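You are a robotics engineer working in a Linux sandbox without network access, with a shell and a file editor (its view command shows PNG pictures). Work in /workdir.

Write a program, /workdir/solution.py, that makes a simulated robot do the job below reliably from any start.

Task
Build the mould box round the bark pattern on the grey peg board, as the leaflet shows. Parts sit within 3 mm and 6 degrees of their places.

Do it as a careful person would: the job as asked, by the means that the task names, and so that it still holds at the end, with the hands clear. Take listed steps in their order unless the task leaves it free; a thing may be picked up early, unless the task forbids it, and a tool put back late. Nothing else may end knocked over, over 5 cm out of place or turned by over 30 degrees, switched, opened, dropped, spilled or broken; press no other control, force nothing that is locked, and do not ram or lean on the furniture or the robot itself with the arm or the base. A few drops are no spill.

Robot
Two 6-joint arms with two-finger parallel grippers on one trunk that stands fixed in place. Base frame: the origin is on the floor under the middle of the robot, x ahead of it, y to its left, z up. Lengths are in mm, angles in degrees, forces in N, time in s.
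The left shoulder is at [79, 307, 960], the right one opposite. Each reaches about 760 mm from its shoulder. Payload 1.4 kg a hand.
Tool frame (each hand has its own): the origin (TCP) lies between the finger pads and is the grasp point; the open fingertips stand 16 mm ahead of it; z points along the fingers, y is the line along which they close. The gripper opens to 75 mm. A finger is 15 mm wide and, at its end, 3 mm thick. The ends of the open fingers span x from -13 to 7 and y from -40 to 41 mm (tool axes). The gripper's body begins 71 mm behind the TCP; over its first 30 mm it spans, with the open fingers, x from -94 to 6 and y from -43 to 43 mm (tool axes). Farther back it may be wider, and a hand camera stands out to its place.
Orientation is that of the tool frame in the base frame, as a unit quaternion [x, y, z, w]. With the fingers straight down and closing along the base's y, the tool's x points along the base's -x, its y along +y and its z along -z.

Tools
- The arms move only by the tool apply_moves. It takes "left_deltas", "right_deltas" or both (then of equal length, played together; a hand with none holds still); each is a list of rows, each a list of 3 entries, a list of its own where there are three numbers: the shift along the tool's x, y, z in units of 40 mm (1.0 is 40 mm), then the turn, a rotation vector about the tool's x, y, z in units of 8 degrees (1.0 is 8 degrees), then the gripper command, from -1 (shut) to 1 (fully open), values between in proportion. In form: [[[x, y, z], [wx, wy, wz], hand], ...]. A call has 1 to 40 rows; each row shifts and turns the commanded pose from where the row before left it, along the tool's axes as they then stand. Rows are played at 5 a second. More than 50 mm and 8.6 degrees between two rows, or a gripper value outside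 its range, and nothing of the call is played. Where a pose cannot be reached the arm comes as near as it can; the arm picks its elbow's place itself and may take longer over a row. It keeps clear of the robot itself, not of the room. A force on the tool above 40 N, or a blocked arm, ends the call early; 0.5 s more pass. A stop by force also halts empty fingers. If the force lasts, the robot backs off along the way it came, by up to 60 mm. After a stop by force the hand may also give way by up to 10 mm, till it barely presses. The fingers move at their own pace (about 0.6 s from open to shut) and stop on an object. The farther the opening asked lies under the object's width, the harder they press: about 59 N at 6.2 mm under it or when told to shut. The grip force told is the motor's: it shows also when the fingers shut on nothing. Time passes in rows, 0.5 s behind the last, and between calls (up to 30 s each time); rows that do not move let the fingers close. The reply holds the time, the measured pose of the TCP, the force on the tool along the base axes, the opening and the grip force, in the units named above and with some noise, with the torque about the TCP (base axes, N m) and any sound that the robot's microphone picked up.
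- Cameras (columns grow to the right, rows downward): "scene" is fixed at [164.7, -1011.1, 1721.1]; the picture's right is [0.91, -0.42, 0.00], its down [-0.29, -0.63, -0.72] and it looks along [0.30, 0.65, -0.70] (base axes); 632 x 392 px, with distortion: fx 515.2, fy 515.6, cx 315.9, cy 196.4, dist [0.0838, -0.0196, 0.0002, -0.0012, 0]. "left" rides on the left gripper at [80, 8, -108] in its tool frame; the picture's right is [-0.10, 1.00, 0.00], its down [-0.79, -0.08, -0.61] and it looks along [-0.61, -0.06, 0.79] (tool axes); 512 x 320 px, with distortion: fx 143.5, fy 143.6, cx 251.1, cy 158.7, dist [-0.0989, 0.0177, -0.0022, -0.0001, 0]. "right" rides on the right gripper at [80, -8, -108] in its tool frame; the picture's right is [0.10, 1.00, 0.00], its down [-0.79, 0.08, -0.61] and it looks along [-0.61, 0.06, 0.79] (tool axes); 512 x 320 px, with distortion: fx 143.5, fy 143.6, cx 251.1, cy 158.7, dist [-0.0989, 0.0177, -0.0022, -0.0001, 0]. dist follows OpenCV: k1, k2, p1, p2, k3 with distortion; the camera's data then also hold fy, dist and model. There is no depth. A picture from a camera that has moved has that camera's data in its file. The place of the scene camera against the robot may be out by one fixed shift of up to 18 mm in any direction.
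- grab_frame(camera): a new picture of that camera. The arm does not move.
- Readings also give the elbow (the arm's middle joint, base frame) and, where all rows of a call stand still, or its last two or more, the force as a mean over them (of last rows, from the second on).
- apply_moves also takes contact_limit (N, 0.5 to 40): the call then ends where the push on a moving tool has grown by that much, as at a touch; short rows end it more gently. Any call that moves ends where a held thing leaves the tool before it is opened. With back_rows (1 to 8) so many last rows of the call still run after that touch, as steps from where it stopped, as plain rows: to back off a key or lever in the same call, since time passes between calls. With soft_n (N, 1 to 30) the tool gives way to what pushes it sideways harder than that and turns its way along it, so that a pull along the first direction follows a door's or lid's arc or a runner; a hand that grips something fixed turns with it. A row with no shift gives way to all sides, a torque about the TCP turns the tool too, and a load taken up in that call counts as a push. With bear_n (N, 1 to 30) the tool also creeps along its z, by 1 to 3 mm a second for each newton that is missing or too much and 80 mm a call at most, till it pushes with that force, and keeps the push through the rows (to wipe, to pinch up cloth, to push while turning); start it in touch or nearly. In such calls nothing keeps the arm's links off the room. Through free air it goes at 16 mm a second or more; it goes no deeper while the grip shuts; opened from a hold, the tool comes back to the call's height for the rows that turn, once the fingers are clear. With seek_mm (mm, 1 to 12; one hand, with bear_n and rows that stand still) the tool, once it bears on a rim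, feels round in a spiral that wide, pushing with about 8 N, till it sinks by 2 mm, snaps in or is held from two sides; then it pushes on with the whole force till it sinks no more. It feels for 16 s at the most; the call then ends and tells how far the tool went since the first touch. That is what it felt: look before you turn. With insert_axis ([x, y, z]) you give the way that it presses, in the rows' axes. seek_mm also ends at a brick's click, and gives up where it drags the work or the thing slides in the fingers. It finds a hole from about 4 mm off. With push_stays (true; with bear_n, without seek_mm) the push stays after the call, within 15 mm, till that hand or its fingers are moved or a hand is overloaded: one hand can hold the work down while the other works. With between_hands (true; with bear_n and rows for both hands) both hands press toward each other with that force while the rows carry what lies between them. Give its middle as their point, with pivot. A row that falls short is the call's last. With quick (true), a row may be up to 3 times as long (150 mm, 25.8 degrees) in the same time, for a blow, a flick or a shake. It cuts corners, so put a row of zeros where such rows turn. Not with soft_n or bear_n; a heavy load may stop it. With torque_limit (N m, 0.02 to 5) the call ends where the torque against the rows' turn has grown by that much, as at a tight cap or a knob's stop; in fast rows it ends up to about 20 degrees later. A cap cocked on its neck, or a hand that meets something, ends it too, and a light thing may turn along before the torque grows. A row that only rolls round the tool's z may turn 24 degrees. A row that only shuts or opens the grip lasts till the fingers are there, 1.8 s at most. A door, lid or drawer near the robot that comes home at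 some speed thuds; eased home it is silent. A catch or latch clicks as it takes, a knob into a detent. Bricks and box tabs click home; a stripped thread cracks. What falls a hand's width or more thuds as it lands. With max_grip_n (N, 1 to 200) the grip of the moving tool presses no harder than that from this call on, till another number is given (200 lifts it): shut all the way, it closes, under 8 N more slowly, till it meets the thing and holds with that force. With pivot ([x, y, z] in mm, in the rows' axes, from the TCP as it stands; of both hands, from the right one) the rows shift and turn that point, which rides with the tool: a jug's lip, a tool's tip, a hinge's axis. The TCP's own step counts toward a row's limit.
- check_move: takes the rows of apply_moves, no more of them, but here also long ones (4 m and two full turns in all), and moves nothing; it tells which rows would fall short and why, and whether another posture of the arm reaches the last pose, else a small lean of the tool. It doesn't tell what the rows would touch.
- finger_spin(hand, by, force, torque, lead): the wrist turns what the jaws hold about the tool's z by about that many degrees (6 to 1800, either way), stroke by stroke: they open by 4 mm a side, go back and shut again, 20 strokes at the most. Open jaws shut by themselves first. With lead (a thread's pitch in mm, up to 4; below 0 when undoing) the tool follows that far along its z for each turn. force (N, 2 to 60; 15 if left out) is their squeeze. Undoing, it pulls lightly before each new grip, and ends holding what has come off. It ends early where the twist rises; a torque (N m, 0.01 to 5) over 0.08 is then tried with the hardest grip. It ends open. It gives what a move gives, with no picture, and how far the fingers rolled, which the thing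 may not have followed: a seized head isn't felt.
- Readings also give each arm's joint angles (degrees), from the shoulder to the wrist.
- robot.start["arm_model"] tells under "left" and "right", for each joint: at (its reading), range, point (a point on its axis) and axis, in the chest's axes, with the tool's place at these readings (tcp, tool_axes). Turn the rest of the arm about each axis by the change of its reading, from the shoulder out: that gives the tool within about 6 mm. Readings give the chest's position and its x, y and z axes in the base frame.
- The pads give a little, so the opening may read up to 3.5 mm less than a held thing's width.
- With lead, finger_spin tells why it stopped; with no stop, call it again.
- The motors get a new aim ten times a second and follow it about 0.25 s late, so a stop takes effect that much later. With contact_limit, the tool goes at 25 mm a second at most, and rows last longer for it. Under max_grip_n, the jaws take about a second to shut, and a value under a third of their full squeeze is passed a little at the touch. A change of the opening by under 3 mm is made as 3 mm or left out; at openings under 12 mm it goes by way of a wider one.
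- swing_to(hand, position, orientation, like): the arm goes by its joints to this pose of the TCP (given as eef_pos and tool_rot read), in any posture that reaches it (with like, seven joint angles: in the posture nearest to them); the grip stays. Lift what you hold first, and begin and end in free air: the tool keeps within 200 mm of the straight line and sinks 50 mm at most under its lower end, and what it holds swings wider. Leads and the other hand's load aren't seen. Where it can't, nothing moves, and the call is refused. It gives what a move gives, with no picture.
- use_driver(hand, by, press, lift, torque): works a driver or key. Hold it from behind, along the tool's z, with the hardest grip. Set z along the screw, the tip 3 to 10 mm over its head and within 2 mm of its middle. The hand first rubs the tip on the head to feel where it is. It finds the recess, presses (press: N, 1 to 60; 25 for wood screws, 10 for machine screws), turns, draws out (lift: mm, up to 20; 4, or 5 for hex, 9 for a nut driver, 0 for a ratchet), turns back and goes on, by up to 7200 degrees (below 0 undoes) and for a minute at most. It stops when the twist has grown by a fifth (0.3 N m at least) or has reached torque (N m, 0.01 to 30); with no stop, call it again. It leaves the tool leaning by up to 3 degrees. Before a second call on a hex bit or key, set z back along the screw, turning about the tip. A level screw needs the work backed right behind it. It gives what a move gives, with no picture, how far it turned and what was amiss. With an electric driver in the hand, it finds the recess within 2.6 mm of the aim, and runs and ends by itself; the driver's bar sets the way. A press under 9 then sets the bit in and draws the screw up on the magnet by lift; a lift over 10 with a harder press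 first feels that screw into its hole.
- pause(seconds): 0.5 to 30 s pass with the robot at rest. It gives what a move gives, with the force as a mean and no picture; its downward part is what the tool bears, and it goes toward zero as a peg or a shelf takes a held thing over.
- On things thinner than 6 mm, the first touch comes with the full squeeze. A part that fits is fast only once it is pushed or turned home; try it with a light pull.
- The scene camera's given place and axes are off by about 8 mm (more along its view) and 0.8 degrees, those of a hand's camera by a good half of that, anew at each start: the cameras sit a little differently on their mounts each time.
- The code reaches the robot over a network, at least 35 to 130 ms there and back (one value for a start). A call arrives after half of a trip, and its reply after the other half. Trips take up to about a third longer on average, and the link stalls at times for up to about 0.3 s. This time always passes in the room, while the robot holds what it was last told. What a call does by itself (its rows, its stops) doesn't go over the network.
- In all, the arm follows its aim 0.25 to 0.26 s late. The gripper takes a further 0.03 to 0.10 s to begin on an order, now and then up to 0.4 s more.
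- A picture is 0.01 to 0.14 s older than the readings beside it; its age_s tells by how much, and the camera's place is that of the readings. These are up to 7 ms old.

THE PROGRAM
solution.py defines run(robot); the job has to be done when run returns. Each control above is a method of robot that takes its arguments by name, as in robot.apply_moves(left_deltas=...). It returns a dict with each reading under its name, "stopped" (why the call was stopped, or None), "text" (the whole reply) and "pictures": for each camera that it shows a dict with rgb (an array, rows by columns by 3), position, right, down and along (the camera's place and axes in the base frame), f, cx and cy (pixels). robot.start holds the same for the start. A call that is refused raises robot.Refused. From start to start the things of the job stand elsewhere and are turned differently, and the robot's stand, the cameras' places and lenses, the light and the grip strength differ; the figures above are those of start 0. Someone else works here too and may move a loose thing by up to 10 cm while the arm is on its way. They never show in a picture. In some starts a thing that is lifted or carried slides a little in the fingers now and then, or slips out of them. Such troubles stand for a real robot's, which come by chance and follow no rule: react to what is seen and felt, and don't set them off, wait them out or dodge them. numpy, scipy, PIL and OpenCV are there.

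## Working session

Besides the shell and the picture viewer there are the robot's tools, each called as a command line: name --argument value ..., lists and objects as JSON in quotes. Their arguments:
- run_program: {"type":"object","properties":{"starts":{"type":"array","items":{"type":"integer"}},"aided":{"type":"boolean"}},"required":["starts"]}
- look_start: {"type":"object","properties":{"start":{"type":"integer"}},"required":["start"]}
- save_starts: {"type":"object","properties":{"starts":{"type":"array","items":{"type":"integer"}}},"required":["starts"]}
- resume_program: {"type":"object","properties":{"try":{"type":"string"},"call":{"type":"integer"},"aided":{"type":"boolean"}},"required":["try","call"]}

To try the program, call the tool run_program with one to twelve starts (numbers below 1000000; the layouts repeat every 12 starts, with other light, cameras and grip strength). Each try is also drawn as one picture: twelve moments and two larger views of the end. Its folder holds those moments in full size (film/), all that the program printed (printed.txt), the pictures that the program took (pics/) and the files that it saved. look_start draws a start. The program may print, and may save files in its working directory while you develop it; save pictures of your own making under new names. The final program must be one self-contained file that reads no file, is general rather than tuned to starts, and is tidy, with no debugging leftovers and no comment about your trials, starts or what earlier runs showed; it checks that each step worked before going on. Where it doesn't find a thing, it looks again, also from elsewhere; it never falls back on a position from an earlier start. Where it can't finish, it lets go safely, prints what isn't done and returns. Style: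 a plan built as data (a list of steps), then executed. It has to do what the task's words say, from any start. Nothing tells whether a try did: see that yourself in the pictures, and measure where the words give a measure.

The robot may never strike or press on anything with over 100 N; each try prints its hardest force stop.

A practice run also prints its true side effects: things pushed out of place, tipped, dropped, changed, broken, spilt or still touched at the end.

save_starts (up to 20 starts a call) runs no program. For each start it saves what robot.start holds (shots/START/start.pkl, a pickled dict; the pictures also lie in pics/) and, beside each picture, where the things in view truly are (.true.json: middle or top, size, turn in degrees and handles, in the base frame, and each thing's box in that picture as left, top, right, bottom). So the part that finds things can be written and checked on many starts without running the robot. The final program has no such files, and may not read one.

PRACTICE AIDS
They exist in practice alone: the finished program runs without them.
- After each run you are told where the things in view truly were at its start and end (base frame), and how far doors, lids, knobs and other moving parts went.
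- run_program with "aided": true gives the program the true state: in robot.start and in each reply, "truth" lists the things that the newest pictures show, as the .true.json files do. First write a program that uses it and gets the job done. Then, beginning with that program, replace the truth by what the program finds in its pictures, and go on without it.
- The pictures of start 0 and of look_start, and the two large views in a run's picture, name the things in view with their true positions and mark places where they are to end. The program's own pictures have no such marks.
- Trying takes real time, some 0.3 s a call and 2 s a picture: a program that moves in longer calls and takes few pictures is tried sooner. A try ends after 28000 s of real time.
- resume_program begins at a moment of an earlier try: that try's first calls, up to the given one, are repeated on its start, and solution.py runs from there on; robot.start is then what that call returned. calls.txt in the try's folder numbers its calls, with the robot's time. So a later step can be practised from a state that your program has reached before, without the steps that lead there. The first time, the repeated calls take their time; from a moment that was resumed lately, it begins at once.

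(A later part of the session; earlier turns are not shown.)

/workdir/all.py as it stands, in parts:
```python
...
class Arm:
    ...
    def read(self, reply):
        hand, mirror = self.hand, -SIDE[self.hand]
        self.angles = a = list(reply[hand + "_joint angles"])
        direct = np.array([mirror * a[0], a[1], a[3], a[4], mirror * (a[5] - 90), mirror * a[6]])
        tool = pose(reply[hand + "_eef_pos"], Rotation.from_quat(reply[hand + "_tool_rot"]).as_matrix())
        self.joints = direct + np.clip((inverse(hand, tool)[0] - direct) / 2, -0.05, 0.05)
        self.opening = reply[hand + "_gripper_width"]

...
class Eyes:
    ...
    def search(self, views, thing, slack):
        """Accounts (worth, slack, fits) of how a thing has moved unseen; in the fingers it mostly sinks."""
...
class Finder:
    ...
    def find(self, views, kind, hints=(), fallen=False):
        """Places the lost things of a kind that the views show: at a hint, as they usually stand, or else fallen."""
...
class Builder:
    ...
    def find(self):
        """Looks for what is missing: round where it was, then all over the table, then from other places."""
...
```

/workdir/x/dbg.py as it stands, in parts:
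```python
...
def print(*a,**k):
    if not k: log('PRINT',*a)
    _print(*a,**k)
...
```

View /workdir/v/a.png

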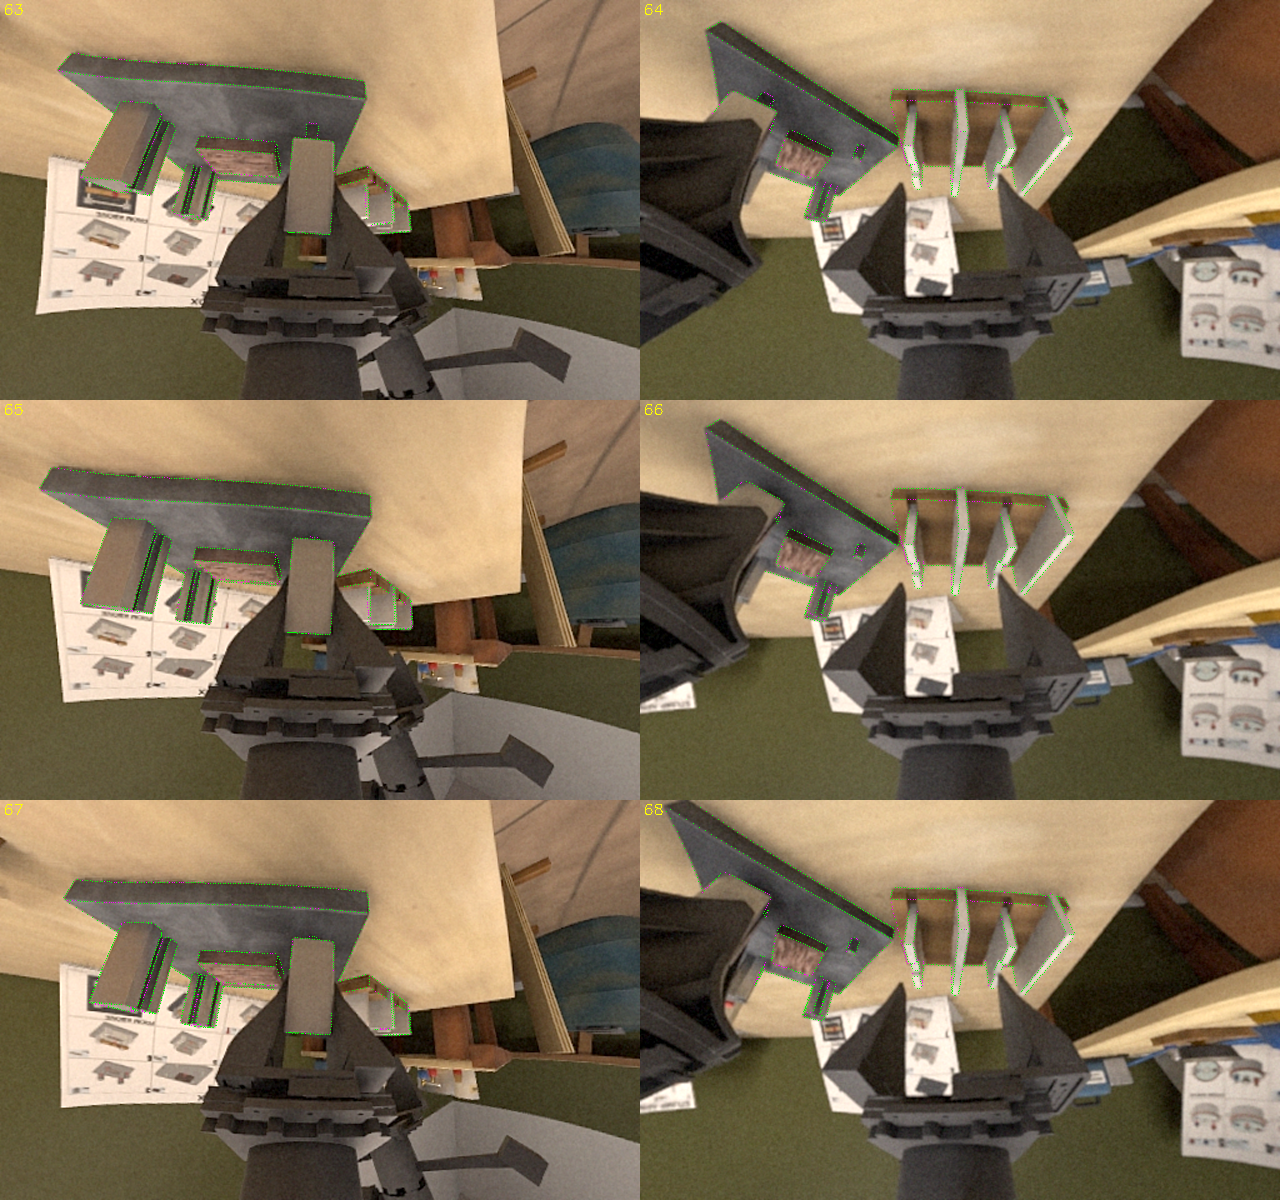

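```bash
cd /workdir; python3 - <<'E'
import glob,re
for d in sorted(glob.glob('runs/02[0-8]_*')):
    try: L=open(d+'/debug.txt').read().split('\n')
    except: continue
    pick=None;seq=[]
    for i,l in enumerate(L):
        if 'PICK' in l: pick=l.split()[3];mode=l.split()[-1]
        if 'ONWARD' in l: mode='seat' if l.endswith('True') else 'stage'
        if 'pressed' in l:
            m=re.search(r'pressed \[(.*?)\]',l);seq.append(float(m.group(1).split()[2]))
        elif seq and 'pic' in l:
            if 'inhand' in l and mode=='seat': print(d[5:],l.split(']')[0],pick,seq,l[l.find('err'):])
            seq=[]
        elif 'settled' in l: seq=[]
E
```

```text
022_start16 [288 371s post11 [11.8] err [-0.2 -0.3  1.4] tilt 2/2
022_start16 [301 383s post11 [11.7] err [0.5 0.  1.4] tilt 2/2
022_start16 [564 739s notchedW3 [12.6] err [-0.5  0.7  2.2] tilt 1/0
022_start16 [826 1057s bridge8 [17.2] err [-0.9  0.7  0.8] tilt 2/2
022_start38 [200 246s pattern6 [17.7] err [ 0.3 -0.2 -1.3] tilt 1/0
022_start4 [420 609s post12 [11.9] err [-0.5 -0.6  0.8] tilt 2/3
022_start4 [599 867s post10 [11.8] err [0.1 0.1 1.3] tilt 2/2
022_start4 [878 1225s bridge8 [14.4] err [-0.5 -0.2  1.3] tilt 2/2
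022_start4 [888 1235s bridge8 [15.8] err [-0.2  0.5  1.3] tilt 1/1
022_start42 [407 542s post12 [12.2] err [-0.3 -0.4  0.6] tilt 2/3
022_start42 [503 671s post11 [8.0] err [-1.3 -0.6  1.3] tilt 1/1
022_start42 [605 796s notchedW3 [11.4] err [-0.3 -0.1  1.5] tilt 1/1
022_start45 [260 381s post10 [-3.1, 12.9] err [ 0.5 -0.3  1.4] tilt 2/2
022_start45 [291 423s post10 [12.5] err [0.5 0.  1.4] tilt 1/1
022_start45 [729 971s vent14 [8.6] err [ 0.1  0.9 -0.1] tilt 1/1
022_start45 [744 984s vent14 [8.6] err [-0.5  0.8  0. ] tilt 1/1
022_start45 [759 996s vent14 [8.9] err [-0.4  1.   0.1] tilt 1/1
022_start48 [122 184s pattern6 [18.4] err [ 0.2  0.1 -1. ] tilt 1/0
022_start48 [323 464s post12 [8.6] err [1.  0.9 0.8] tilt 1/0
022_start48 [483 670s longW2 [11.3] err [ 0.3 -1.1  1.3] tilt 1/2
022_start48 [545 744s longW1 [10.6] err [ 0.9 -0.5  1.2] tilt 2/2
022_start48 [559 757s longW1 [13.7] err [0.7 0.1 0.7] tilt 2/2
023_start38 [157 209s pattern6 [17.4] err [ 0.2 -0.3 -1.1] tilt 1/1
023_start38 [642 944s longW1 [12.5] err [-0.9  0.4  1.6] tilt 1/1
023_start50 [227 315s post10 [10.1] err [-0.2 -0.2  1. ] tilt 0/0
023_start50 [703 975s bridge8 [21.1] err [-0.3  0.5  1.5] tilt 3/3
023_start54 [301 372s pattern6 [18.3] err [-0.4 -0.  -0.9] tilt 2/2
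023_start54 [352 447s post9 [51.9] err [ 0.2 -0.6  2.4] tilt 2/2
023_start54 [362 457s post9 [36.9] err [-4.2 -1.2  1.3] tilt 4/4
023_start54 [708 949s longW2 [11.2] err [-1.3 -0.4  1.6] tilt 2/2
023_start54 [721 961s longW2 [11.0] err [-1.5  0.3  1.9] tilt 1/2
023_start54 [739 977s longW2 [11.3] err [-1.8 -0.5  2. ] tilt 2/2
023_start54 [979 1283s vent14 [8.4] err [-0.6  0.5  0.1] tilt 1/1
023_start54 [994 1296s vent14 [8.7] err [-0.5 -0.4  0.1] tilt 1/1
024_start60 [469 661s longW1 [10.7] err [ 1.5 -0.5  1.7] tilt 2/2
024_start60 [625 870s vent14 [9.3] err [ 0.3 -0.5 -0.1] tilt 0/0
024_start61 [449 690s longW1 [9.5] err [-0.5  0.6  0.6] tilt 2/3
024_start62 [181 276s post11 [10.1] err [ 0.2 -0.1  1. ] tilt 1/1
024_start62 [325 511s post9 [11.7] err [ 0.5 -0.2  1.1] tilt 0/0
024_start62 [336 522s post9 [12.4] err [ 0.4 -0.2  1.3] tilt 0/1
024_start62 [447 674s notchedW4 [11.8] err [-0.2  0.2  0.5] tilt 1/1
024_start63 [419 605s longW2 [11.5] err [0.5 0.2 1.2] tilt 1/1
024_start63 [438 623s longW2 [10.1] err [ 0.7 -0.1  1.7] tilt 1/1
024_start63 [543 771s bridge8 [14.0] err [ 0.1 -0.6  0.8] tilt 3/3
024_start63 [557 786s bridge8 [16.4] err [-0.8  0.1  1. ] tilt 1/1
024_start64 [216 334s post11 [8.4] err [0.  0.3 1.2] tilt 0/1
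024_start64 [319 496s post10 [11.7] err [0.2 1.  1.3] tilt 1/2
024_start64 [469 731s post12 [7.3] err [0.1 1.2 3.5] tilt 0/2
024_start64 [481 742s post12 [14.0] err [0.4 0.6 1.1] tilt 2/3
024_start64 [542 809s notchedW3 [13.2] err [-0.1  0.2  1.2] tilt 1/1
024_start64 [555 820s notchedW3 [13.1] err [-0.1  0.9  2.2] tilt 1/1
024_start64 [568 832s notchedW3 [13.7] err [-0.3  0.4  2.1] tilt 1/0
024_start64 [578 841s notchedW3 [12.8] err [-0.8  0.4  2.4] tilt 1/1
024_start64 [600 861s notchedW3 [13.4] err [-0.4  0.3  2.3] tilt 1/0
024_start64 [611 870s notchedW3 [13.7] err [-0.1  0.3  2.4] tilt 1/0
024_start64 [621 879s notchedW3 [13.9] err [-0.1  0.7  1.8] tilt 0/0
024_start64 [635 891s notchedW3 [13.4] err [0.  0.2 1.7] tilt 1/1
024_start64 [655 909s notchedW3 [13.5] err [-0.4 -0.   1.8] tilt 1/1
024_start64 [671 923s notchedW3 [13.8] err [-0.4 -0.   1.7] tilt 1/1
024_start64 [685 936s notchedW3 [13.3] err [-0.5  0.3  2.6] tilt 1/1
024_start64 [748 1015s notchedW3 [12.9] err [0.4 0.  2.4] tilt 1/1
024_start64 [764 1029s notchedW3 [13.1] err [ 0.1 -0.4  2.5] tilt 1/1
024_start64 [778 1041s notchedW3 [14.3] err [ 0.1 -0.4  1.6] tilt 1/1
024_start64 [794 1056s notchedW3 [13.9] err [ 0.3 -0.1  2.5] tilt 1/1
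024_start64 [806 1066s notchedW3 [13.0] err [0.6 0.1 2.4] tilt 1/1
024_start64 [820 1078s notchedW3 [13.0] err [0.1 0.2 2.4] tilt 1/0
024_start64 [836 1092s notchedW3 [14.0] err [0.2 0.3 2.4] tilt 1/1
024_start64 [851 1106s notchedW3 [14.1] err [-0.4 -0.   2.4] tilt 1/1
024_start64 [867 1120s notchedW3 [13.2] err [ 0.2 -0.   2.5] tilt 1/1
024_start64 [882 1133s notchedW3 [13.7] err [0.2 0.1 2.4] tilt 1/1
024_start64 [897 1146s notchedW3 [13.8] err [-0.3  0.2  2.5] tilt 1/1
024_start64 [954 1219s notchedW3 [13.5] err [-0.2  0.1  2.6] tilt 1/1
024_start64 [966 1229s notchedW3 [12.1] err [-0.2  1.1  2.4] tilt 1/1
024_start64 [979 1240s notchedW3 [13.2] err [0.1 1.1 2.7] tilt 1/1
024_start64 [989 1248s notchedW3 [13.3] err [-0.1  0.6  2. ] tilt 1/1
024_start64 [1001 1259s notchedW3 [13.5] err [0.1 1.  2.7] tilt 2/1
024_start64 [1018 1275s notchedW3 [13.3] err [-0.2  0.8  2.6] tilt 2/1
024_start64 [1032 1289s notchedW3 [13.4] err [-0.4  1.4  2.2] tilt 1/1
024_start64 [1054 1310s notchedW3 [14.0] err [-0.3 -0.1  2.6] tilt 1/1
024_start64 [1069 1324s notchedW3 [13.7] err [0.1 0.6 2.1] tilt 0/0
024_start64 [1081 1336s notchedW3 [13.1] err [ 0.2 -0.1  2.2] tilt 1/1
024_start64 [1094 1347s notchedW3 [13.5] err [-0.   0.1  1.9] tilt 1/1
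024_start64 [1153 1424s notchedW3 [13.7] err [ 0.7 -0.2  1.7] tilt 1/1
024_start64 [1172 1442s notchedW3 [14.0] err [-0.4  0.4  2.4] tilt 1/0
024_start64 [1186 1454s notchedW3 [13.2] err [ 0.3 -0.   2.6] tilt 1/1
024_start64 [1202 1469s notchedW3 [13.9] err [0.6 0.3 1.6] tilt 1/1
024_start64 [1212 1478s notchedW3 [13.6] err [ 0.7 -0.1  1.6] tilt 1/1
024_start64 [1232 1497s notchedW3 [13.5] err [0.3 0.  1.7] tilt 1/1
024_start64 [1250 1514s notchedW3 [14.4] err [ 0.7 -0.1  1.8] tilt 1/1
024_start64 [1262 1525s notchedW3 [14.1] err [ 0.3 -0.3  1.9] tilt 1/1
024_start64 [1276 1538s notchedW3 [13.6] err [ 0.4 -0.6  2.5] tilt 1/1
024_start64 [1289 1550s notchedW3 [14.3] err [ 0.5 -0.3  1.7] tilt 1/1
024_start64 [1302 1561s notchedW3 [13.0] err [ 0.8 -0.1  1.7] tilt 1/2
024_start64 [1361 1639s notchedW3 [13.6] err [-0.3 -0.1  2.1] tilt 2/2
024_start64 [1377 1654s notchedW3 [14.0] err [0.3 0.4 2.6] tilt 1/1
024_start64 [1387 1663s notchedW3 [14.0] err [0.6 0.7 2. ] tilt 2/1
024_start64 [1397 1672s notchedW3 [12.9] err [0.2 0.3 2.1] tilt 0/1
024_start64 [1410 1683s notchedW3 [13.6] err [-0.3  0.4  2.8] tilt 1/0
024_start64 [1427 1697s notchedW3 [13.4] err [0.3 0.1 2.5] tilt 2/1
024_start64 [1441 1709s notchedW3 [13.3] err [-0.5  0.   2.1] tilt 0/0
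024_start64 [1452 1718s notchedW3 [13.3] err [0.2 0.5 2.8] tilt 1/1
024_start64 [1470 1734s notchedW3 [13.9] err [-0.3 -0.1  1.8] tilt 1/1
024_start64 [1488 1750s notchedW3 [12.9] err [ 0.1 -0.1  2.5] tilt 1/1
024_start64 [1502 1762s notchedW3 [14.0] err [0.1 0.8 2.7] tilt 1/1
024_start64 [1559 1834s notchedW3 [12.7] err [-0.1  0.4  2.6] tilt 1/1
024_start64 [1575 1848s notchedW3 [13.9] err [-0.3  0.2  2.6] tilt 1/1
024_start64 [1586 1857s notchedW3 [13.4] err [-0.2 -0.3  2.7] tilt 1/1
024_start64 [1600 1869s notchedW3 [14.1] err [-0.5  0.7  2.7] tilt 1/1
024_start64 [1611 1878s notchedW3 [13.4] err [-0.7  0.7  2.6] tilt 1/0
024_start64 [1623 1889s notchedW3 [13.2] err [0.1 0.4 2.5] tilt 1/0
024_start64 [1639 1903s notchedW3 [13.0] err [-0.2  0.2  2.6] tilt 2/1
024_start64 [1649 1911s notchedW3 [13.4] err [-0.4 -0.1  1.7] tilt 2/1
024_start64 [1661 1922s notchedW3 [13.8] err [-0.3 -0.1  1.9] tilt 3/2
024_start64 [1677 1936s notchedW3 [13.3] err [-0.5  0.6  1.8] tilt 1/1
024_start64 [1692 1950s notchedW3 [13.5] err [-0.1  0.9  2.2] tilt 3/1
024_start64 [1751 2023s notchedW3 [14.2] err [0.2 0.1 1.8] tilt 1/1
024_start64 [1762 2032s notchedW3 [13.4] err [0.7 0.3 2.5] tilt 1/1
024_start64 [1775 2043s notchedW3 [13.5] err [0.2 0.9 2.8] tilt 2/1
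024_start64 [1792 2059s notchedW3 [13.5] err [0.  1.  2.1] tilt 1/1
024_start64 [1807 2072s notchedW3 [13.3] err [0.4 0.3 2.4] tilt 1/1
024_start64 [1823 2085s notchedW3 [12.9] err [-0.2  0.1  1.7] tilt 1/1
024_start64 [1837 2097s notchedW3 [13.4] err [0.5 0.1 1.7] tilt 1/2
024_start64 [1851 2109s notchedW3 [14.0] err [-0.2 -0.   2.3] tilt 1/1
024_start64 [1873 2129s notchedW3 [14.0] err [0.  0.5 1.5] tilt 1/1
024_start64 [1889 2143s notchedW3 [14.2] err [0.2 0.6 1.8] tilt 1/1
024_start64 [1902 2154s notchedW3 [13.5] err [0.3 0.7 2. ] tilt 1/1
024_start64 [1960 2227s notchedW3 [13.6] err [0.  0.6 2.7] tilt 1/1
024_start64 [1974 2239s notchedW3 [13.5] err [0.4 0.7 2.6] tilt 1/1
024_start64 [1987 2250s notchedW3 [13.2] err [-0.3  0.6  2.6] tilt 1/1
024_start64 [2002 2263s notchedW3 [13.5] err [-0.5  0.1  2.6] tilt 1/1
024_start64 [2014 2274s notchedW3 [13.0] err [0.2 1.3 2.6] tilt 1/1
024_start64 [2032 2289s notchedW3 [13.3] err [-0.1  0.4  2.4] tilt 1/1
024_start64 [2049 2304s notchedW3 [13.6] err [-0.6  0.   1.6] tilt 1/1
024_start64 [2061 2314s notchedW3 [13.4] err [0.4 0.3 1.6] tilt 1/1
024_start64 [2075 2326s notchedW3 [14.2] err [-0.   0.7  2.5] tilt 1/1
024_start64 [2088 2338s notchedW3 [13.5] err [0.2 0.5 1.6] tilt 1/1
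024_start64 [2101 2349s notchedW3 [13.7] err [-0.1  0.5  1.8] tilt 1/2
024_start64 [2162 2425s notchedW3 [13.5] err [0.5 0.7 2.3] tilt 0/0
024_start64 [2177 2438s notchedW3 [13.6] err [0.  0.3 2.6] tilt 1/1
024_start64 [2192 2451s notchedW3 [13.3] err [0.4 0.4 2.4] tilt 1/1
024_start64 [2208 2465s notchedW3 [12.7] err [0.2 1.6 2.6] tilt 2/0
024_start64 [2220 2475s notchedW3 [12.4] err [0.3 1.  2. ] tilt 0/1
024_start64 [2242 2495s notchedW3 [12.8] err [-0.2  0.8  2.2] tilt 1/1
024_start64 [2253 2505s notchedW3 [13.3] err [-0.1  1.   2. ] tilt 0/1
024_start64 [2268 2518s notchedW3 [12.8] err [-0.5  0.9  2.1] tilt 1/1
024_start64 [2287 2535s notchedW3 [13.1] err [0.4 0.9 2. ] tilt 1/1
024_start64 [2300 2546s notchedW3 [13.0] err [0.1 0.3 2. ] tilt 0/0
024_start64 [2313 2558s notchedW3 [13.0] err [0.1 1.3 2.7] tilt 1/1
024_start64 [2375 2636s notchedW3 [13.0] err [ 0.1 -0.1  2.3] tilt 0/0
024_start64 [2388 2647s notchedW3 [13.6] err [0.2 0.9 2.8] tilt 2/1
024_start64 [2403 2661s notchedW3 [14.1] err [-0.6  0.4  2.6] tilt 2/1
024_start64 [2414 2670s notchedW3 [13.9] err [-0.2  1.2  2.3] tilt 1/0
024_start64 [2428 2683s notchedW3 [13.8] err [0.3 0.4 2.6] tilt 1/1
024_start64 [2444 2697s notchedW3 [14.4] err [-0.6  1.1  3.1] tilt 1/1
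024_start64 [2460 2711s notchedW3 [13.9] err [-0.9  0.6  2.2] tilt 0/0
024_start64 [2473 2723s notchedW3 [13.5] err [-0.5  1.   1.7] tilt 1/1
024_start64 [2490 2738s notchedW3 [12.7] err [-0.5  0.2  2.6] tilt 1/1
024_start64 [2503 2749s notchedW3 [13.4] err [0.2 0.6 2.8] tilt 1/1
024_start64 [2517 2762s notchedW3 [13.7] err [-0.4  1.1  3. ] tilt 2/1
024_start64 [2580 2840s notchedW3 [13.2] err [-0.7  0.   1.7] tilt 1/1
024_start64 [2600 2859s notchedW3 [13.3] err [0.1 0.2 1.7] tilt 1/1
024_start64 [2615 2872s notchedW3 [13.7] err [-0.4  0.3  2.4] tilt 1/1
024_start64 [2626 2881s notchedW3 [13.8] err [0.2 0.3 2.7] tilt 1/1
024_start64 [2638 2891s notchedW3 [13.2] err [-0.1 -0.2  2.5] tilt 1/1
024_start64 [2654 2904s notchedW3 [13.4] err [-0.   0.3  2.7] tilt 1/1
024_start64 [2671 2918s notchedW3 [13.6] err [-0.3  0.7  1.8] tilt 1/1
024_start64 [2688 2932s notchedW3 [13.8] err [-0.3 -0.1  1.9] tilt 1/1
024_start64 [2700 2942s notchedW3 [14.4] err [0.  0.2 2.6] tilt 1/1
024_start64 [2716 2956s notchedW3 [13.3] err [0.3 0.5 2.7] tilt 1/1
024_start64 [2730 2969s notchedW3 [14.8] err [0.2 0.9 2.1] tilt 2/1
024_start64 [2791 3045s notchedW3 [13.3] err [-0.1 -0.   2.6] tilt 1/1
024_start64 [2810 3062s notchedW3 [13.1] err [-0.3  0.3  2.5] tilt 1/1
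024_start64 [2828 3078s notchedW3 [13.3] err [0.2 0.7 2.5] tilt 1/1
024_start64 [2845 3093s notchedW3 [14.0] err [0.  0.  1.9] tilt 1/2
024_start64 [2860 3106s notchedW3 [13.3] err [ 0.3 -0.4  2.3] tilt 0/1
024_start64 [2871 3115s notchedW3 [13.4] err [-0.3  1.   2.7] tilt 1/1
024_start64 [2887 3129s notchedW3 [13.4] err [-0.3  1.4  2.2] tilt 1/1
024_start64 [2903 3143s notchedW3 [12.8] err [-0.4  1.2  2.5] tilt 1/0
024_start64 [2918 3157s notchedW3 [13.4] err [-0.   0.9  2.2] tilt 2/2
024_start64 [2930 3167s notchedW3 [13.8] err [-0.1  0.3  2.4] tilt 1/1
024_start64 [2942 3177s notchedW3 [12.9] err [-0.4  1.   2.4] tilt 1/2
024_start64 [3010 3261s notchedW3 [13.7] err [0.3 0.9 2.4] tilt 1/1
024_start64 [3038 3290s notchedW3 [13.0] err [0.4 0.6 2.4] tilt 0/1
024_start64 [3055 3305s notchedW3 [13.7] err [-0.7  0.1  1.9] tilt 1/1
024_start64 [3066 3314s notchedW3 [13.5] err [-0.4  0.7  2.7] tilt 1/1
024_start64 [3080 3326s notchedW3 [13.8] err [0.2 0.5 2. ] tilt 1/2
024_start64 [3095 3339s notchedW3 [14.2] err [-0.1  0.5  1.9] tilt 1/1
024_start64 [3115 3357s notchedW3 [12.9] err [0.1 0.5 2.6] tilt 1/1
024_start64 [3127 3366s notchedW3 [13.5] err [-0.4  0.7  2.5] tilt 0/1
024_start64 [3140 3376s notchedW3 [13.1] err [-0.3  1.   1.8] tilt 1/2
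024_start64 [3152 3385s notchedW3 [12.9] err [0.1 0.8 2.5] tilt 1/1
024_start64 [3163 3394s notchedW3 [13.5] err [-0.5  0.2  2.4] tilt 1/1
024_start64 [3175 3403s notchedW3 [12.6] err [-0.1  0.9  2.4] tilt 0/1
024_start64 [3232 3471s notchedW3 [13.2] err [-0.6  0.6  1.8] tilt 1/1
024_start64 [3247 3483s notchedW3 [13.1] err [0.4 1.1 2.6] tilt 1/0
024_start64 [3258 3491s notchedW3 [13.8] err [-0.4  0.4  2.3] tilt 0/0
024_start64 [3278 3508s notchedW3 [13.6] err [-0.2  0.7  2.5] tilt 1/1
024_start64 [3290 3517s notchedW3 [12.9] err [0.4 1.3 3. ] tilt 2/1
024_start64 [3302 3527s notchedW3 [13.3] err [0.2 1.  1.9] tilt 1/0
024_start64 [3317 3539s notchedW3 [13.2] err [-0.3  1.2  2.6] tilt 1/1
024_start64 [3329 3548s notchedW3 [13.5] err [0.4 1.2 2.6] tilt 1/0
024_start64 [3341 3557s notchedW3 [13.7] err [0.4 0.5 2.5] tilt 1/1
024_start64 [3358 3572s notchedW3 [13.4] err [-0.1  0.8  2.4] tilt 1/1
024_start64 [3376 3587s notchedW3 [13.4] err [0.4 0.8 1.8] tilt 1/1
024_start64 [3431 3653s notchedW3 [13.4] err [0.4 1.  2.5] tilt 1/1
024_start64 [3448 3668s notchedW3 [12.6] err [0.1 0.3 2.2] tilt 1/0
024_start64 [3464 3681s notchedW3 [13.5] err [-0.4  1.5  2.8] tilt 1/1
024_start64 [3479 3693s notchedW3 [12.9] err [-0.1  0.9  2.1] tilt 0/0
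024_start64 [3498 3710s notchedW3 [13.7] err [-0.   0.2  2.5] tilt 1/1
024_start64 [3508 3717s notchedW3 [13.4] err [0.1 1.3 2.7] tilt 2/1
024_start64 [3522 3729s notchedW3 [13.4] err [ 0.5 -0.1  2.4] tilt 1/0
024_start64 [3535 3740s notchedW3 [13.7] err [0.1 0.7 2.4] tilt 0/0
024_start64 [3548 3750s notchedW3 [13.5] err [0.8 0.3 2.7] tilt 1/1
024_start64 [3561 3761s notchedW3 [13.6] err [ 0.7 -0.3  2.6] tilt 1/1
024_start64 [3574 3772s notchedW3 [13.5] err [0.7 0.4 2.8] tilt 1/1
024_start64 [3630 3840s notchedW3 [14.3] err [ 0.9 -0.1  2.5] tilt 1/1
024_start64 [3644 3851s notchedW3 [14.6] err [1.1 0.6 1.7] tilt 1/1
024_start64 [3657 3862s notchedW3 [13.2] err [1.1 1.  2.7] tilt 1/1
024_start64 [3672 3874s notchedW3 [13.7] err [1.3 0.9 2.2] tilt 1/1
< truncated lines 220-373 >
...err [-0.  -0.3  2.6] tilt 1/1
024_start64 [6485 6561s notchedW3 [14.0] err [-0.1  0.   2.1] tilt 1/1
024_start64 [6496 6569s notchedW3 [13.5] err [ 0.2 -0.5  2.4] tilt 1/1
024_start64 [6509 6580s notchedW3 [13.5] err [-0.4 -0.4  2.4] tilt 1/1
024_start64 [6521 6590s notchedW3 [13.8] err [ 0.5 -0.4  2.2] tilt 1/1
024_start64 [6534 6600s notchedW3 [13.2] err [0.1 0.1 2.1] tilt 1/1
024_start64 [6547 6611s notchedW3 [12.7] err [ 0.4 -0.7  2.4] tilt 1/1
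024_start64 [6563 6624s notchedW3 [13.3] err [0.6 0.1 1.8] tilt 2/2
024_start64 [6620 6695s notchedW3 [13.9] err [-0.3  0.2  2.8] tilt 1/1
024_start64 [6634 6707s notchedW3 [13.8] err [-0.3 -0.2  2.6] tilt 1/1
024_start64 [6650 6720s notchedW3 [14.2] err [-0.4  0.6  2.9] tilt 1/1
024_start64 [6662 6730s notchedW3 [13.7] err [ 0.1 -0.2  2.7] tilt 1/1
024_start64 [6675 6740s notchedW3 [14.0] err [-0.5 -0.1  2.5] tilt 1/1
024_start64 [6687 6750s notchedW3 [13.0] err [-0.5  0.6  2.6] tilt 1/0
024_start64 [6704 6764s notchedW3 [14.1] err [-0.1  0.6  2.5] tilt 1/0
024_start64 [6718 6776s notchedW3 [13.2] err [-0.8 -0.4  2.5] tilt 1/1
024_start64 [6734 6790s notchedW3 [12.7] err [0.1 0.3 2.8] tilt 0/1
024_start64 [6745 6798s notchedW3 [13.1] err [-0.4  0.8  2.3] tilt 1/0
024_start64 [6757 6808s notchedW3 [12.8] err [-0.2 -0.5  2.6] tilt 0/0
024_start64 [6812 6877s notchedW3 [13.0] err [ 0.6 -0.4  2.6] tilt 1/1
024_start64 [6832 6894s notchedW3 [12.8] err [-0.1  0.1  2.3] tilt 0/1
024_start64 [6843 6903s notchedW3 [12.9] err [0.4 0.3 2.5] tilt 0/1
024_start64 [6856 6914s notchedW3 [13.0] err [ 0.1 -0.   2.5] tilt 1/1
024_start64 [6871 6926s notchedW3 [13.5] err [-0.5  0.4  1.9] tilt 2/1
024_start64 [6885 6938s notchedW3 [13.6] err [0.3 1.2 2.8] tilt 2/1
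024_start64 [6900 6950s notchedW3 [12.8] err [-0.3 -0.   1.7] tilt 0/1
024_start64 [6915 6963s notchedW3 [13.2] err [-0.1 -0.4  1.9] tilt 1/2
024_start64 [6926 6972s notchedW3 [14.0] err [ 0.1 -0.2  1.6] tilt 1/1
024_start64 [6940 6983s notchedW3 [13.6] err [ 0.1 -0.   1.6] tilt 1/1
024_start64 [6957 6998s notchedW3 [13.8] err [0.1 0.5 1.9] tilt 1/1
024_start64 [7013 7067s notchedW3 [13.4] err [-0.1  0.6  1.8] tilt 1/1
024_start64 [7026 7077s notchedW3 [13.0] err [0.1 0.4 2.5] tilt 1/1
024_start64 [7040 7089s notchedW3 [13.2] err [ 0.5 -0.4  2.6] tilt 1/1
024_start64 [7053 7099s notchedW3 [13.5] err [0.2 0.4 2.6] tilt 1/1
024_start64 [7066 7110s notchedW3 [13.4] err [0.8 0.1 2.5] tilt 1/1
024_start64 [7079 7121s notchedW3 [13.5] err [0.1 0.3 2.6] tilt 1/1
024_start64 [7095 7134s notchedW3 [12.9] err [-0.5  0.4  2. ] tilt 1/1
024_start64 [7105 7141s notchedW3 [13.0] err [-0.1  0.1  2.7] tilt 1/1
024_start64 [7120 7154s notchedW3 [13.3] err [-0.4 -0.3  2.4] tilt 1/1
024_start64 [7135 7166s notchedW3 [12.2] err [-0.2 -0.   2.2] tilt 2/2
024_start64 [7150 7179s notchedW3 [13.9] err [0.1 1.4 3.2] tilt 3/1
024_start64 [7206 7250s notchedW3 [13.4] err [ 0.1 -0.1  1.6] tilt 1/1
024_start64 [7220 7262s notchedW3 [13.2] err [0.4 0.3 2.6] tilt 1/1
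024_start64 [7230 7270s notchedW3 [13.5] err [-0.3 -0.4  1.5] tilt 1/1
024_start64 [7245 7282s notchedW3 [13.1] err [ 0.7 -0.1  2.3] tilt 1/1
024_start64 [7259 7294s notchedW3 [13.0] err [-0.2 -0.4  2.2] tilt 1/1
024_start64 [7272 7305s notchedW3 [13.9] err [-0.1 -0.4  2.4] tilt 1/1
024_start64 [7283 7314s notchedW3 [13.9] err [-0.   0.4  2.3] tilt 0/0
024_start64 [7297 7325s notchedW3 [13.7] err [0.5 0.3 1.9] tilt 2/1
024_start64 [7310 7336s notchedW3 [12.6] err [-0.4  0.8  2.4] tilt 1/1
024_start64 [7320 7344s notchedW3 [13.3] err [ 0.  -0.2  2.6] tilt 1/1
024_start64 [7331 7353s notchedW3 [13.6] err [-0.2 -0.2  2.7] tilt 1/1
024_start64 [7393 7428s notchedW3 [13.8] err [-0.4  0.4  1.8] tilt 1/1
024_start64 [7409 7441s notchedW3 [13.6] err [-0.6 -0.2  2.7] tilt 1/1
024_start64 [7430 7459s notchedW3 [13.5] err [0.7 0.2 2.6] tilt 1/1
024_start64 [7444 7471s notchedW3 [13.3] err [ 0.5 -0.1  1.7] tilt 1/1
024_start64 [7458 7482s notchedW3 [14.1] err [0.1 0.3 1.7] tilt 1/1
024_start64 [7471 7493s notchedW3 [13.4] err [0.2 0.6 1.6] tilt 1/1
024_start64 [7484 7504s notchedW3 [11.7] err [ 0.3 -0.2  1.7] tilt 2/3
024_start64 [7499 7516s notchedW3 [13.7] err [-0.3 -0.   2.6] tilt 1/1
024_start64 [7512 7527s notchedW3 [13.6] err [ 0.4 -0.4  2.3] tilt 1/1
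024_start64 [7527 7539s notchedW3 [12.3] err [0.1 0.6 2.1] tilt 1/2
024_start64 [7540 7550s notchedW3 [13.0] err [-0.1  0.5  1.9] tilt 1/1
024_start64 [7596 7620s notchedW3 [13.6] err [-0.5 -0.2  1.8] tilt 1/1
024_start64 [7609 7631s notchedW3 [13.5] err [-0.6  0.   2.7] tilt 1/1
024_start64 [7622 7643s notchedW3 [13.6] err [-0.   0.5  2.6] tilt 1/1
024_start64 [7632 7651s notchedW3 [13.2] err [-0.1  0.4  2.5] tilt 1/1
024_start64 [7648 7666s notchedW3 [13.2] err [ 0.2 -0.5  2.6] tilt 1/1
024_start64 [7664 7680s notchedW3 [13.6] err [0.2 0.8 2.8] tilt 1/1
024_start64 [7678 7692s notchedW3 [13.3] err [ 0.1 -0.2  2.5] tilt 1/1
024_start64 [7696 7708s notchedW3 [13.7] err [-0.2  0.4  1.9] tilt 2/1
024_start64 [7711 7721s notchedW3 [12.5] err [-0.1 -0.   2.2] tilt 2/2
024_start64 [7725 7733s notchedW3 [12.9] err [ 0.4 -0.1  1.5] tilt 1/1
024_start64 [7738 7744s notchedW3 [13.9] err [-0.2  0.6  1.9] tilt 1/1
024_start64 [7798 7819s notchedW3 [13.7] err [0.  0.2 2. ] tilt 2/2
024_start64 [7815 7833s notchedW3 [13.6] err [0.2 0.3 2.7] tilt 1/1
024_start64 [7832 7847s notchedW3 [13.1] err [-0.5  0.   2.5] tilt 1/1
024_start64 [7851 7864s notchedW3 [12.3] err [-0.7  0.8  2.2] tilt 1/1
024_start64 [7863 7873s notchedW3 [13.2] err [-0.4  0.6  2.4] tilt 1/1
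024_start64 [7873 7881s notchedW3 [13.2] err [0.  0.6 2.5] tilt 1/1
024_start64 [7893 7898s notchedW3 [13.4] err [-0.4  0.1  2.5] tilt 1/1
024_start64 [7905 7908s notchedW3 [13.9] err [-0.3  0.4  2.3] tilt 1/1
024_start64 [7924 7924s notchedW3 [13.4] err [-0.3  0.8  2.1] tilt 1/1
024_start64 [7939 7937s notchedW3 [13.4] err [-0.   0.5  2.4] tilt 1/1
024_start64 [7949 7945s notchedW3 [13.5] err [-0.  -0.2  2.4] tilt 1/1
024_start64 [8027 8039s notchedW3 [13.5] err [-0.8 -0.   2.6] tilt 1/1
024_start64 [8040 8050s notchedW3 [12.8] err [ 0.2 -0.4  2.5] tilt 0/1
024_start64 [8055 8062s notchedW3 [13.7] err [-0.1 -0.2  1.8] tilt 1/1
024_start64 [8067 8072s notchedW3 [12.7] err [-0.1 -0.   2.6] tilt 0/1
024_start64 [8081 8084s notchedW3 [14.0] err [-0.7  0.   2.7] tilt 1/1
024_start64 [8091 8091s notchedW3 [14.3] err [-0.   0.4  2.8] tilt 1/1
024_start64 [8108 8105s notchedW3 [13.5] err [ 0.1 -0.2  2. ] tilt 1/1
024_start64 [8123 8118s notchedW3 [15.0] err [-0.2  0.5  2. ] tilt 1/1
024_start64 [8135 8128s notchedW3 [13.3] err [-0.7  0.1  2.7] tilt 1/1
024_start64 [8145 8135s notchedW3 [13.5] err [-0.1  0.1  1.9] tilt 1/1
024_start64 [8164 8152s notchedW3 [13.9] err [-0.3  0.6  2.8] tilt 1/1
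024_start64 [8221 8220s notchedW3 [13.9] err [-0.4  1.   2.5] tilt 1/1
024_start64 [8237 8233s notchedW3 [12.9] err [-0.1 -0.1  2.1] tilt 1/0
024_start64 [8249 8243s notchedW3 [13.1] err [-0.1  1.1  2. ] tilt 0/0
024_start64 [8262 8254s notchedW3 [13.2] err [-0.3  1.   2.3] tilt 1/0
024_start64 [8272 8262s notchedW3 [13.5] err [0.3 0.4 2.5] tilt 1/0
024_start64 [8286 8273s notchedW3 [12.9] err [-0.2  0.4  1.8] tilt 1/1
024_start64 [8297 8282s notchedW3 [13.7] err [-0.1  0.2  2.6] tilt 1/1
024_start64 [8315 8298s notchedW3 [13.6] err [-1.   1.   2.8] tilt 1/0
024_start64 [8327 8307s notchedW3 [13.5] err [-0.6  0.8  2.4] tilt 1/1
024_start64 [8340 8318s notchedW3 [13.6] err [-1.1  0.6  2.3] tilt 1/1
024_start64 [8351 8327s notchedW3 [13.2] err [-0.   0.4  2.5] tilt 1/1
024_start65 [200 318s post11 [12.0] err [-0.1 -0.   1.1] tilt 1/1
024_start65 [263 406s post9 [6.6] err [0.6 0.1 0.9] tilt 0/0
024_start65 [649 930s vent14 [8.3] err [ 0.6  0.4 -0.1] tilt 1/1
024_start66 [235 319s pattern6 [19.4] err [-0.2 -1.1 -0.9] tilt 2/2
024_start66 [253 342s pattern6 [19.3] err [-0.3 -0.8 -0.3] tilt 3/2
024_start66 [265 359s pattern6 [19.7] err [ 0.1 -0.3 -0.4] tilt 3/2
024_start68 [184 295s post9 [12.0] err [ 0.5 -0.4  1.2] tilt 1/1
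024_start68 [329 491s notchedW4 [12.6] err [ 0.2 -0.3  1.3] tilt 1/2
024_start68 [392 568s notchedW3 [10.5] err [-0.   0.9  0.4] tilt 2/3
024_start69 [484 801s longW1 [9.7] err [-0.2  0.5  1.2] tilt 2/3
024_start69 [541 867s longW2 [10.6] err [-0.3  0.4  1.9] tilt 2/2
024_start69 [555 881s longW2 [10.0] err [-0.2 -0.3  1.8] tilt 2/2
024_start69 [572 898s longW2 [10.4] err [-0.8 -0.3  1.7] tilt 2/2
024_start69 [585 911s longW2 [10.9] err [-0.5 -0.1  2. ] tilt 1/1
024_start70 [290 495s post10 [12.4] err [-0.4  0.   1.3] tilt 1/1
024_start71 [227 361s post11 [14.4] err [0.2 0.1 2. ] tilt 3/6
024_start71 [244 378s post11 [13.4] err [0.3 0.4 1.4] tilt 2/4
024_start71 [439 635s longW2 [11.5] err [-0.4 -1.4  1.5] tilt 1/1
024_start71 [452 649s longW2 [12.1] err [-1.  -0.4  1.5] tilt 2/1
024_start71 [558 799s bridge8 [12.5] err [-0.  -0.5  0.8] tilt 2/2
024_start71 [570 820s bridge8 [18.3] err [-0.6 -1.   0.9] tilt 1/1
024_start71 [585 835s bridge8 [13.8] err [-0.9 -0.2  1.4] tilt 3/3
024_start71 [598 847s bridge8 [14.5] err [-0.4 -0.6  0.9] tilt 2/2
025_start66 [181 874s post9 [0.9, 15.8] err [-0.5  0.4  0.1] tilt 0/4
025_start66 [194 886s post9 [12.2] err [0.5 2.5 0.8] tilt 2/6
025_start66 [216 907s post9 [13.2] err [-0.4  1.9  1. ] tilt 2/5
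025_start66 [235 925s post9 [-0.1, 17.2] err [-1.1  2.4  0.9] tilt 0/4
025_start66 [255 946s post9 [15.6] err [-0.4  1.7  1.9] tilt 7/8
025_start66 [888 1899s bridge8 [14.1] err [ 0.7 -1.1  1.5] tilt 0/3
025_start66 [898 1908s bridge8 [14.3] err [ 0.6 -1.3  1.6] tilt 3/3
025_start66 [932 1950s bridge8 [15.2] err [ 0.1 -1.   1.1] tilt 2/3
025_start66 [950 1967s bridge8 [13.8] err [ 0.1 -1.   1.3] tilt 3/3
025_start66 [980 2004s bridge8 [17.4] err [ 0.2 -0.9  1.7] tilt 0/1
025_start66 [991 2015s bridge8 [14.6] err [-0.5 -0.6  0.8] tilt 0/3
025_start66 [1009 2033s bridge8 [16.6] err [ 0.4 -0.9  0.9] tilt 2/2
025_start66 [1037 2069s bridge8 [14.4] err [ 0.2 -1.3  1.7] tilt 3/3
026_start72 [274 431s post11 [9.9] err [-0.4  1.1  1.3] tilt 1/0
026_start74 [328 510s post10 [0.3, 12.8] err [ 0.7 -0.1  1.2] tilt 0/0
026_start75 [548 786s bridge8 [14.8] err [-0.5 -0.2  0.1] tilt 1/2
026_start76 [393 579s post12 [8.9] err [-0.1 -0.1  0.6] tilt 1/1
026_start77 [571 813s bridge8 [18.5] err [0.9 0.7 0.8] tilt 1/1
026_start78 [903 1294s bridge8 [13.2] err [-0.2  0.4  1.5] tilt 1/2
026_start78 [913 1304s bridge8 [13.0] err [-0.7  0.6  1.5] tilt 2/2
026_start79 [198 313s post10 [7.8] err [-0.9 -0.1  0.8] tilt 0/0
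026_start81 [520 768s longW2 [11.0] err [ 0.4 -0.1  1.7] tilt 2/2
026_start82 [400 656s post10 [0.7, 13.2] err [-0.3 -0.   3.5] tilt 1/2
026_start83 [97 144s pattern6 [14.6] err [ 0.6 -0.9 -0.5] tilt 2/3
026_start83 [204 296s post9 [12.4] err [-0.1 -0.5  1. ] tilt 1/1
026_start83 [428 666s post11 [13.1] err [ 1.3 -0.1  1.3] tilt 1/1
026_start83 [442 678s post11 [12.6] err [1.1 0.  1.2] tilt 1/1
027_start84 [156 252s pattern6 [19.5] err [ 0.7 -0.3 -0.5] tilt 0/1
027_start85 [309 472s notchedW3 [12.3] err [-0.6 -0.2  0.7] tilt 0/1
027_start86 [467 719s post12 [12.2] err [-0.2  0.2  0.8] tilt 0/1
027_start88 [457 677s post11 [12.4] err [ 0.7 -0.9  0.7] tilt 2/3
027_start88 [479 697s post11 [11.9] err [ 0.7 -0.8  1.3] tilt 2/2
027_start88 [489 705s post11 [12.4] err [ 0.2 -0.5  1.3] tilt 1/2
027_start88 [507 721s post11 [12.2] err [ 1.2 -0.2  1.5] tilt 2/2
027_start88 [562 804s post10 [11.8] err [1.  0.7 1.4] tilt 2/1
027_start91 [288 475s post11 [12.6] err [-0.5 -2.2  0.5] tilt 1/2
027_start91 [513 788s longW2 [13.7] err [ 0.4 -0.1  1.4] tilt 2/1
027_start93 [320 497s notchedW4 [11.8] err [-0.4  0.4  0.8] tilt 2/1
027_start93 [556 813s bridge8 [12.7] err [-0.2  0.6  0.9] tilt 2/2
027_start94 [279 425s post11 [12.1] err [-0.9  0.6  0.9] tilt 1/1
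027_start94 [508 716s longW2 [10.1] err [-0.1 -0.7  1.3] tilt 3/3
027_start94 [563 789s bridge8 [13.5] err [-0.4  0.3  0.8] tilt 2/2
027_start94 [651 896s vent14 [8.9] err [-0.   0.2  0. ] tilt 1/1
027_start95 [246 402s post9 [6.8] err [ 0.5 -0.5  1. ] tilt 0/0
027_start95 [396 600s post12 [12.6] err [-0.2  3.5  1. ] tilt 0/0
028_start100 [403 622s post12 [9.2] err [-0.9 -0.   1.4] tilt 1/1
028_start100 [700 1032s bridge8 [18.4] err [-0.2  0.5  1.2] tilt 0/0
028_start101 [225 350s post11 [11.4] err [-0.4  0.9  1.1] tilt 1/1
028_start101 [570 821s bridge8 [18.0] err [ 0.8 -0.2  0.9] tilt 1/1
028_start101 [680 965s vent14 [9.4] err [ 0.8 -0.   0. ] tilt 1/2
028_start102 [317 469s post11 [0.1, 17.9] err [-1.   2.   0.4] tilt 0/4
028_start102 [452 672s post12 [12.3] err [0.2 0.4 1.2] tilt 1/1
028_start102 [507 741s notchedW3 [13.1] err [-0.1 -0.1  1.7] tilt 1/1
028_start102 [522 756s notchedW3 [12.3] err [0.5 0.2 1.4] tilt 1/1
028_start102 [536 770s notchedW3 [11.5] err [-0.3  0.2  1.4] tilt 1/1
028_start102 [551 785s notchedW3 [12.7] err [ 0.1 -0.3  1.4] tilt 1/1
028_start102 [869 1203s vent14 [8.7] err [0.3 0.7 0. ] tilt 1/1
028_start103 [140 232s post9 [12.3] err [-0.5 -1.1  1.1] tilt 0/0
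028_start103 [241 382s post11 [11.8] err [-0.1  1.1  1.5] tilt 1/1
028_start103 [513 740s bridge8 [13.9] err [0.  0.2 0.8] tilt 2/2
028_start104 [105 162s pattern6 [18.5] err [ 0.  -0.3 -1.3] tilt 1/1
028_start104 [385 585s notchedW3 [11.4] err [ 0.1 -0.1  0.9] tilt 3/3
028_start104 [618 914s vent14 [9.3] err [ 0.1  0.4 -0.1] tilt 1/2
028_start105 [190 313s post10 [12.1] err [0.2 1.7 1.1] tilt 1/1
028_start105 [425 644s notchedW3 [12.0] err [0.4 0.4 1.5] tilt 1/1
028_start105 [488 725s longW1 [10.2] err [0.4 0.3 1.3] tilt 1/1
028_start105 [594 862s bridge8 [18.4] err [-0.6  0.2  0.8] tilt 0/1
028_start105 [608 877s bridge8 [17.2] err [-0.6  0.2  0.9] tilt 1/1
028_start105 [621 890s bridge8 [16.9] err [-0.4 -0.5  0.9] tilt 1/1
028_start105 [637 907s bridge8 [17.1] err [-0.1 -0.3  0.8] tilt 1/1
028_start105 [650 921s bridge8 [16.8] err [-0.   0.1  0.8] tilt 1/1
028_start105 [749 1059s vent14 [8.3] err [ 0.6  0.8 -0.3] tilt 1/1
028_start106 [230 357s post12 [12.1] err [-0.4  0.5  1.2] tilt 0/0
028_start106 [458 657s longW2 [11.1] err [-0.7 -0.2  1.3] tilt 2/2
028_start106 [475 672s longW2 [10.2] err [-0.9 -0.5  1.2] tilt 2/2
028_start106 [489 685s longW2 [10.1] err [-1.4 -0.6  1.2] tilt 2/2
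028_start97 [401 613s longW2 [10.4] err [-0.8  0.5  0.9] tilt 2/2
028_start98 [696 1046s bridge8 [18.0] err [-0.4  0.4  1.1] tilt 0/0
028_start98 [706 1055s bridge8 [13.5] err [-0.7  0.5  1.4] tilt 3/3
028_start98 [731 1082s bridge8 [14.8] err [0.1 0.4 1.9] tilt 1/3
028_start98 [746 1098s bridge8 [15.6] err [0.4 0.5 1.9] tilt 1/3
028_start98 [758 1111s bridge8 [14.4] err [-0.8  0.3  1.5] tilt 3/3
028_start99 [104 155s pattern6 [17.2] err [ 0.  -0.  -1.8] tilt 2/2
028_start99 [385 609s post9 [12.0] err [-0.5  0.1  1. ] tilt 1/1
028_start99 [405 628s post9 [9.5] err [-1.3 -0.8  0.6] tilt 1/1
028_start99 [416 639s post9 [12.4] err [-1.1 -0.7  0.8] tilt 3/3
028_start99 [433 655s post9 [11.7] err [-0.8 -0.3 -0.1] tilt 3/3
028_start99 [675 988s bridge8 [18.0] err [ 0.3 -0.7  1.1] tilt 0/0
028_start99 [779 1125s vent14 [9.2] err [-0.2 -0.2  0.1] tilt 1/1
```

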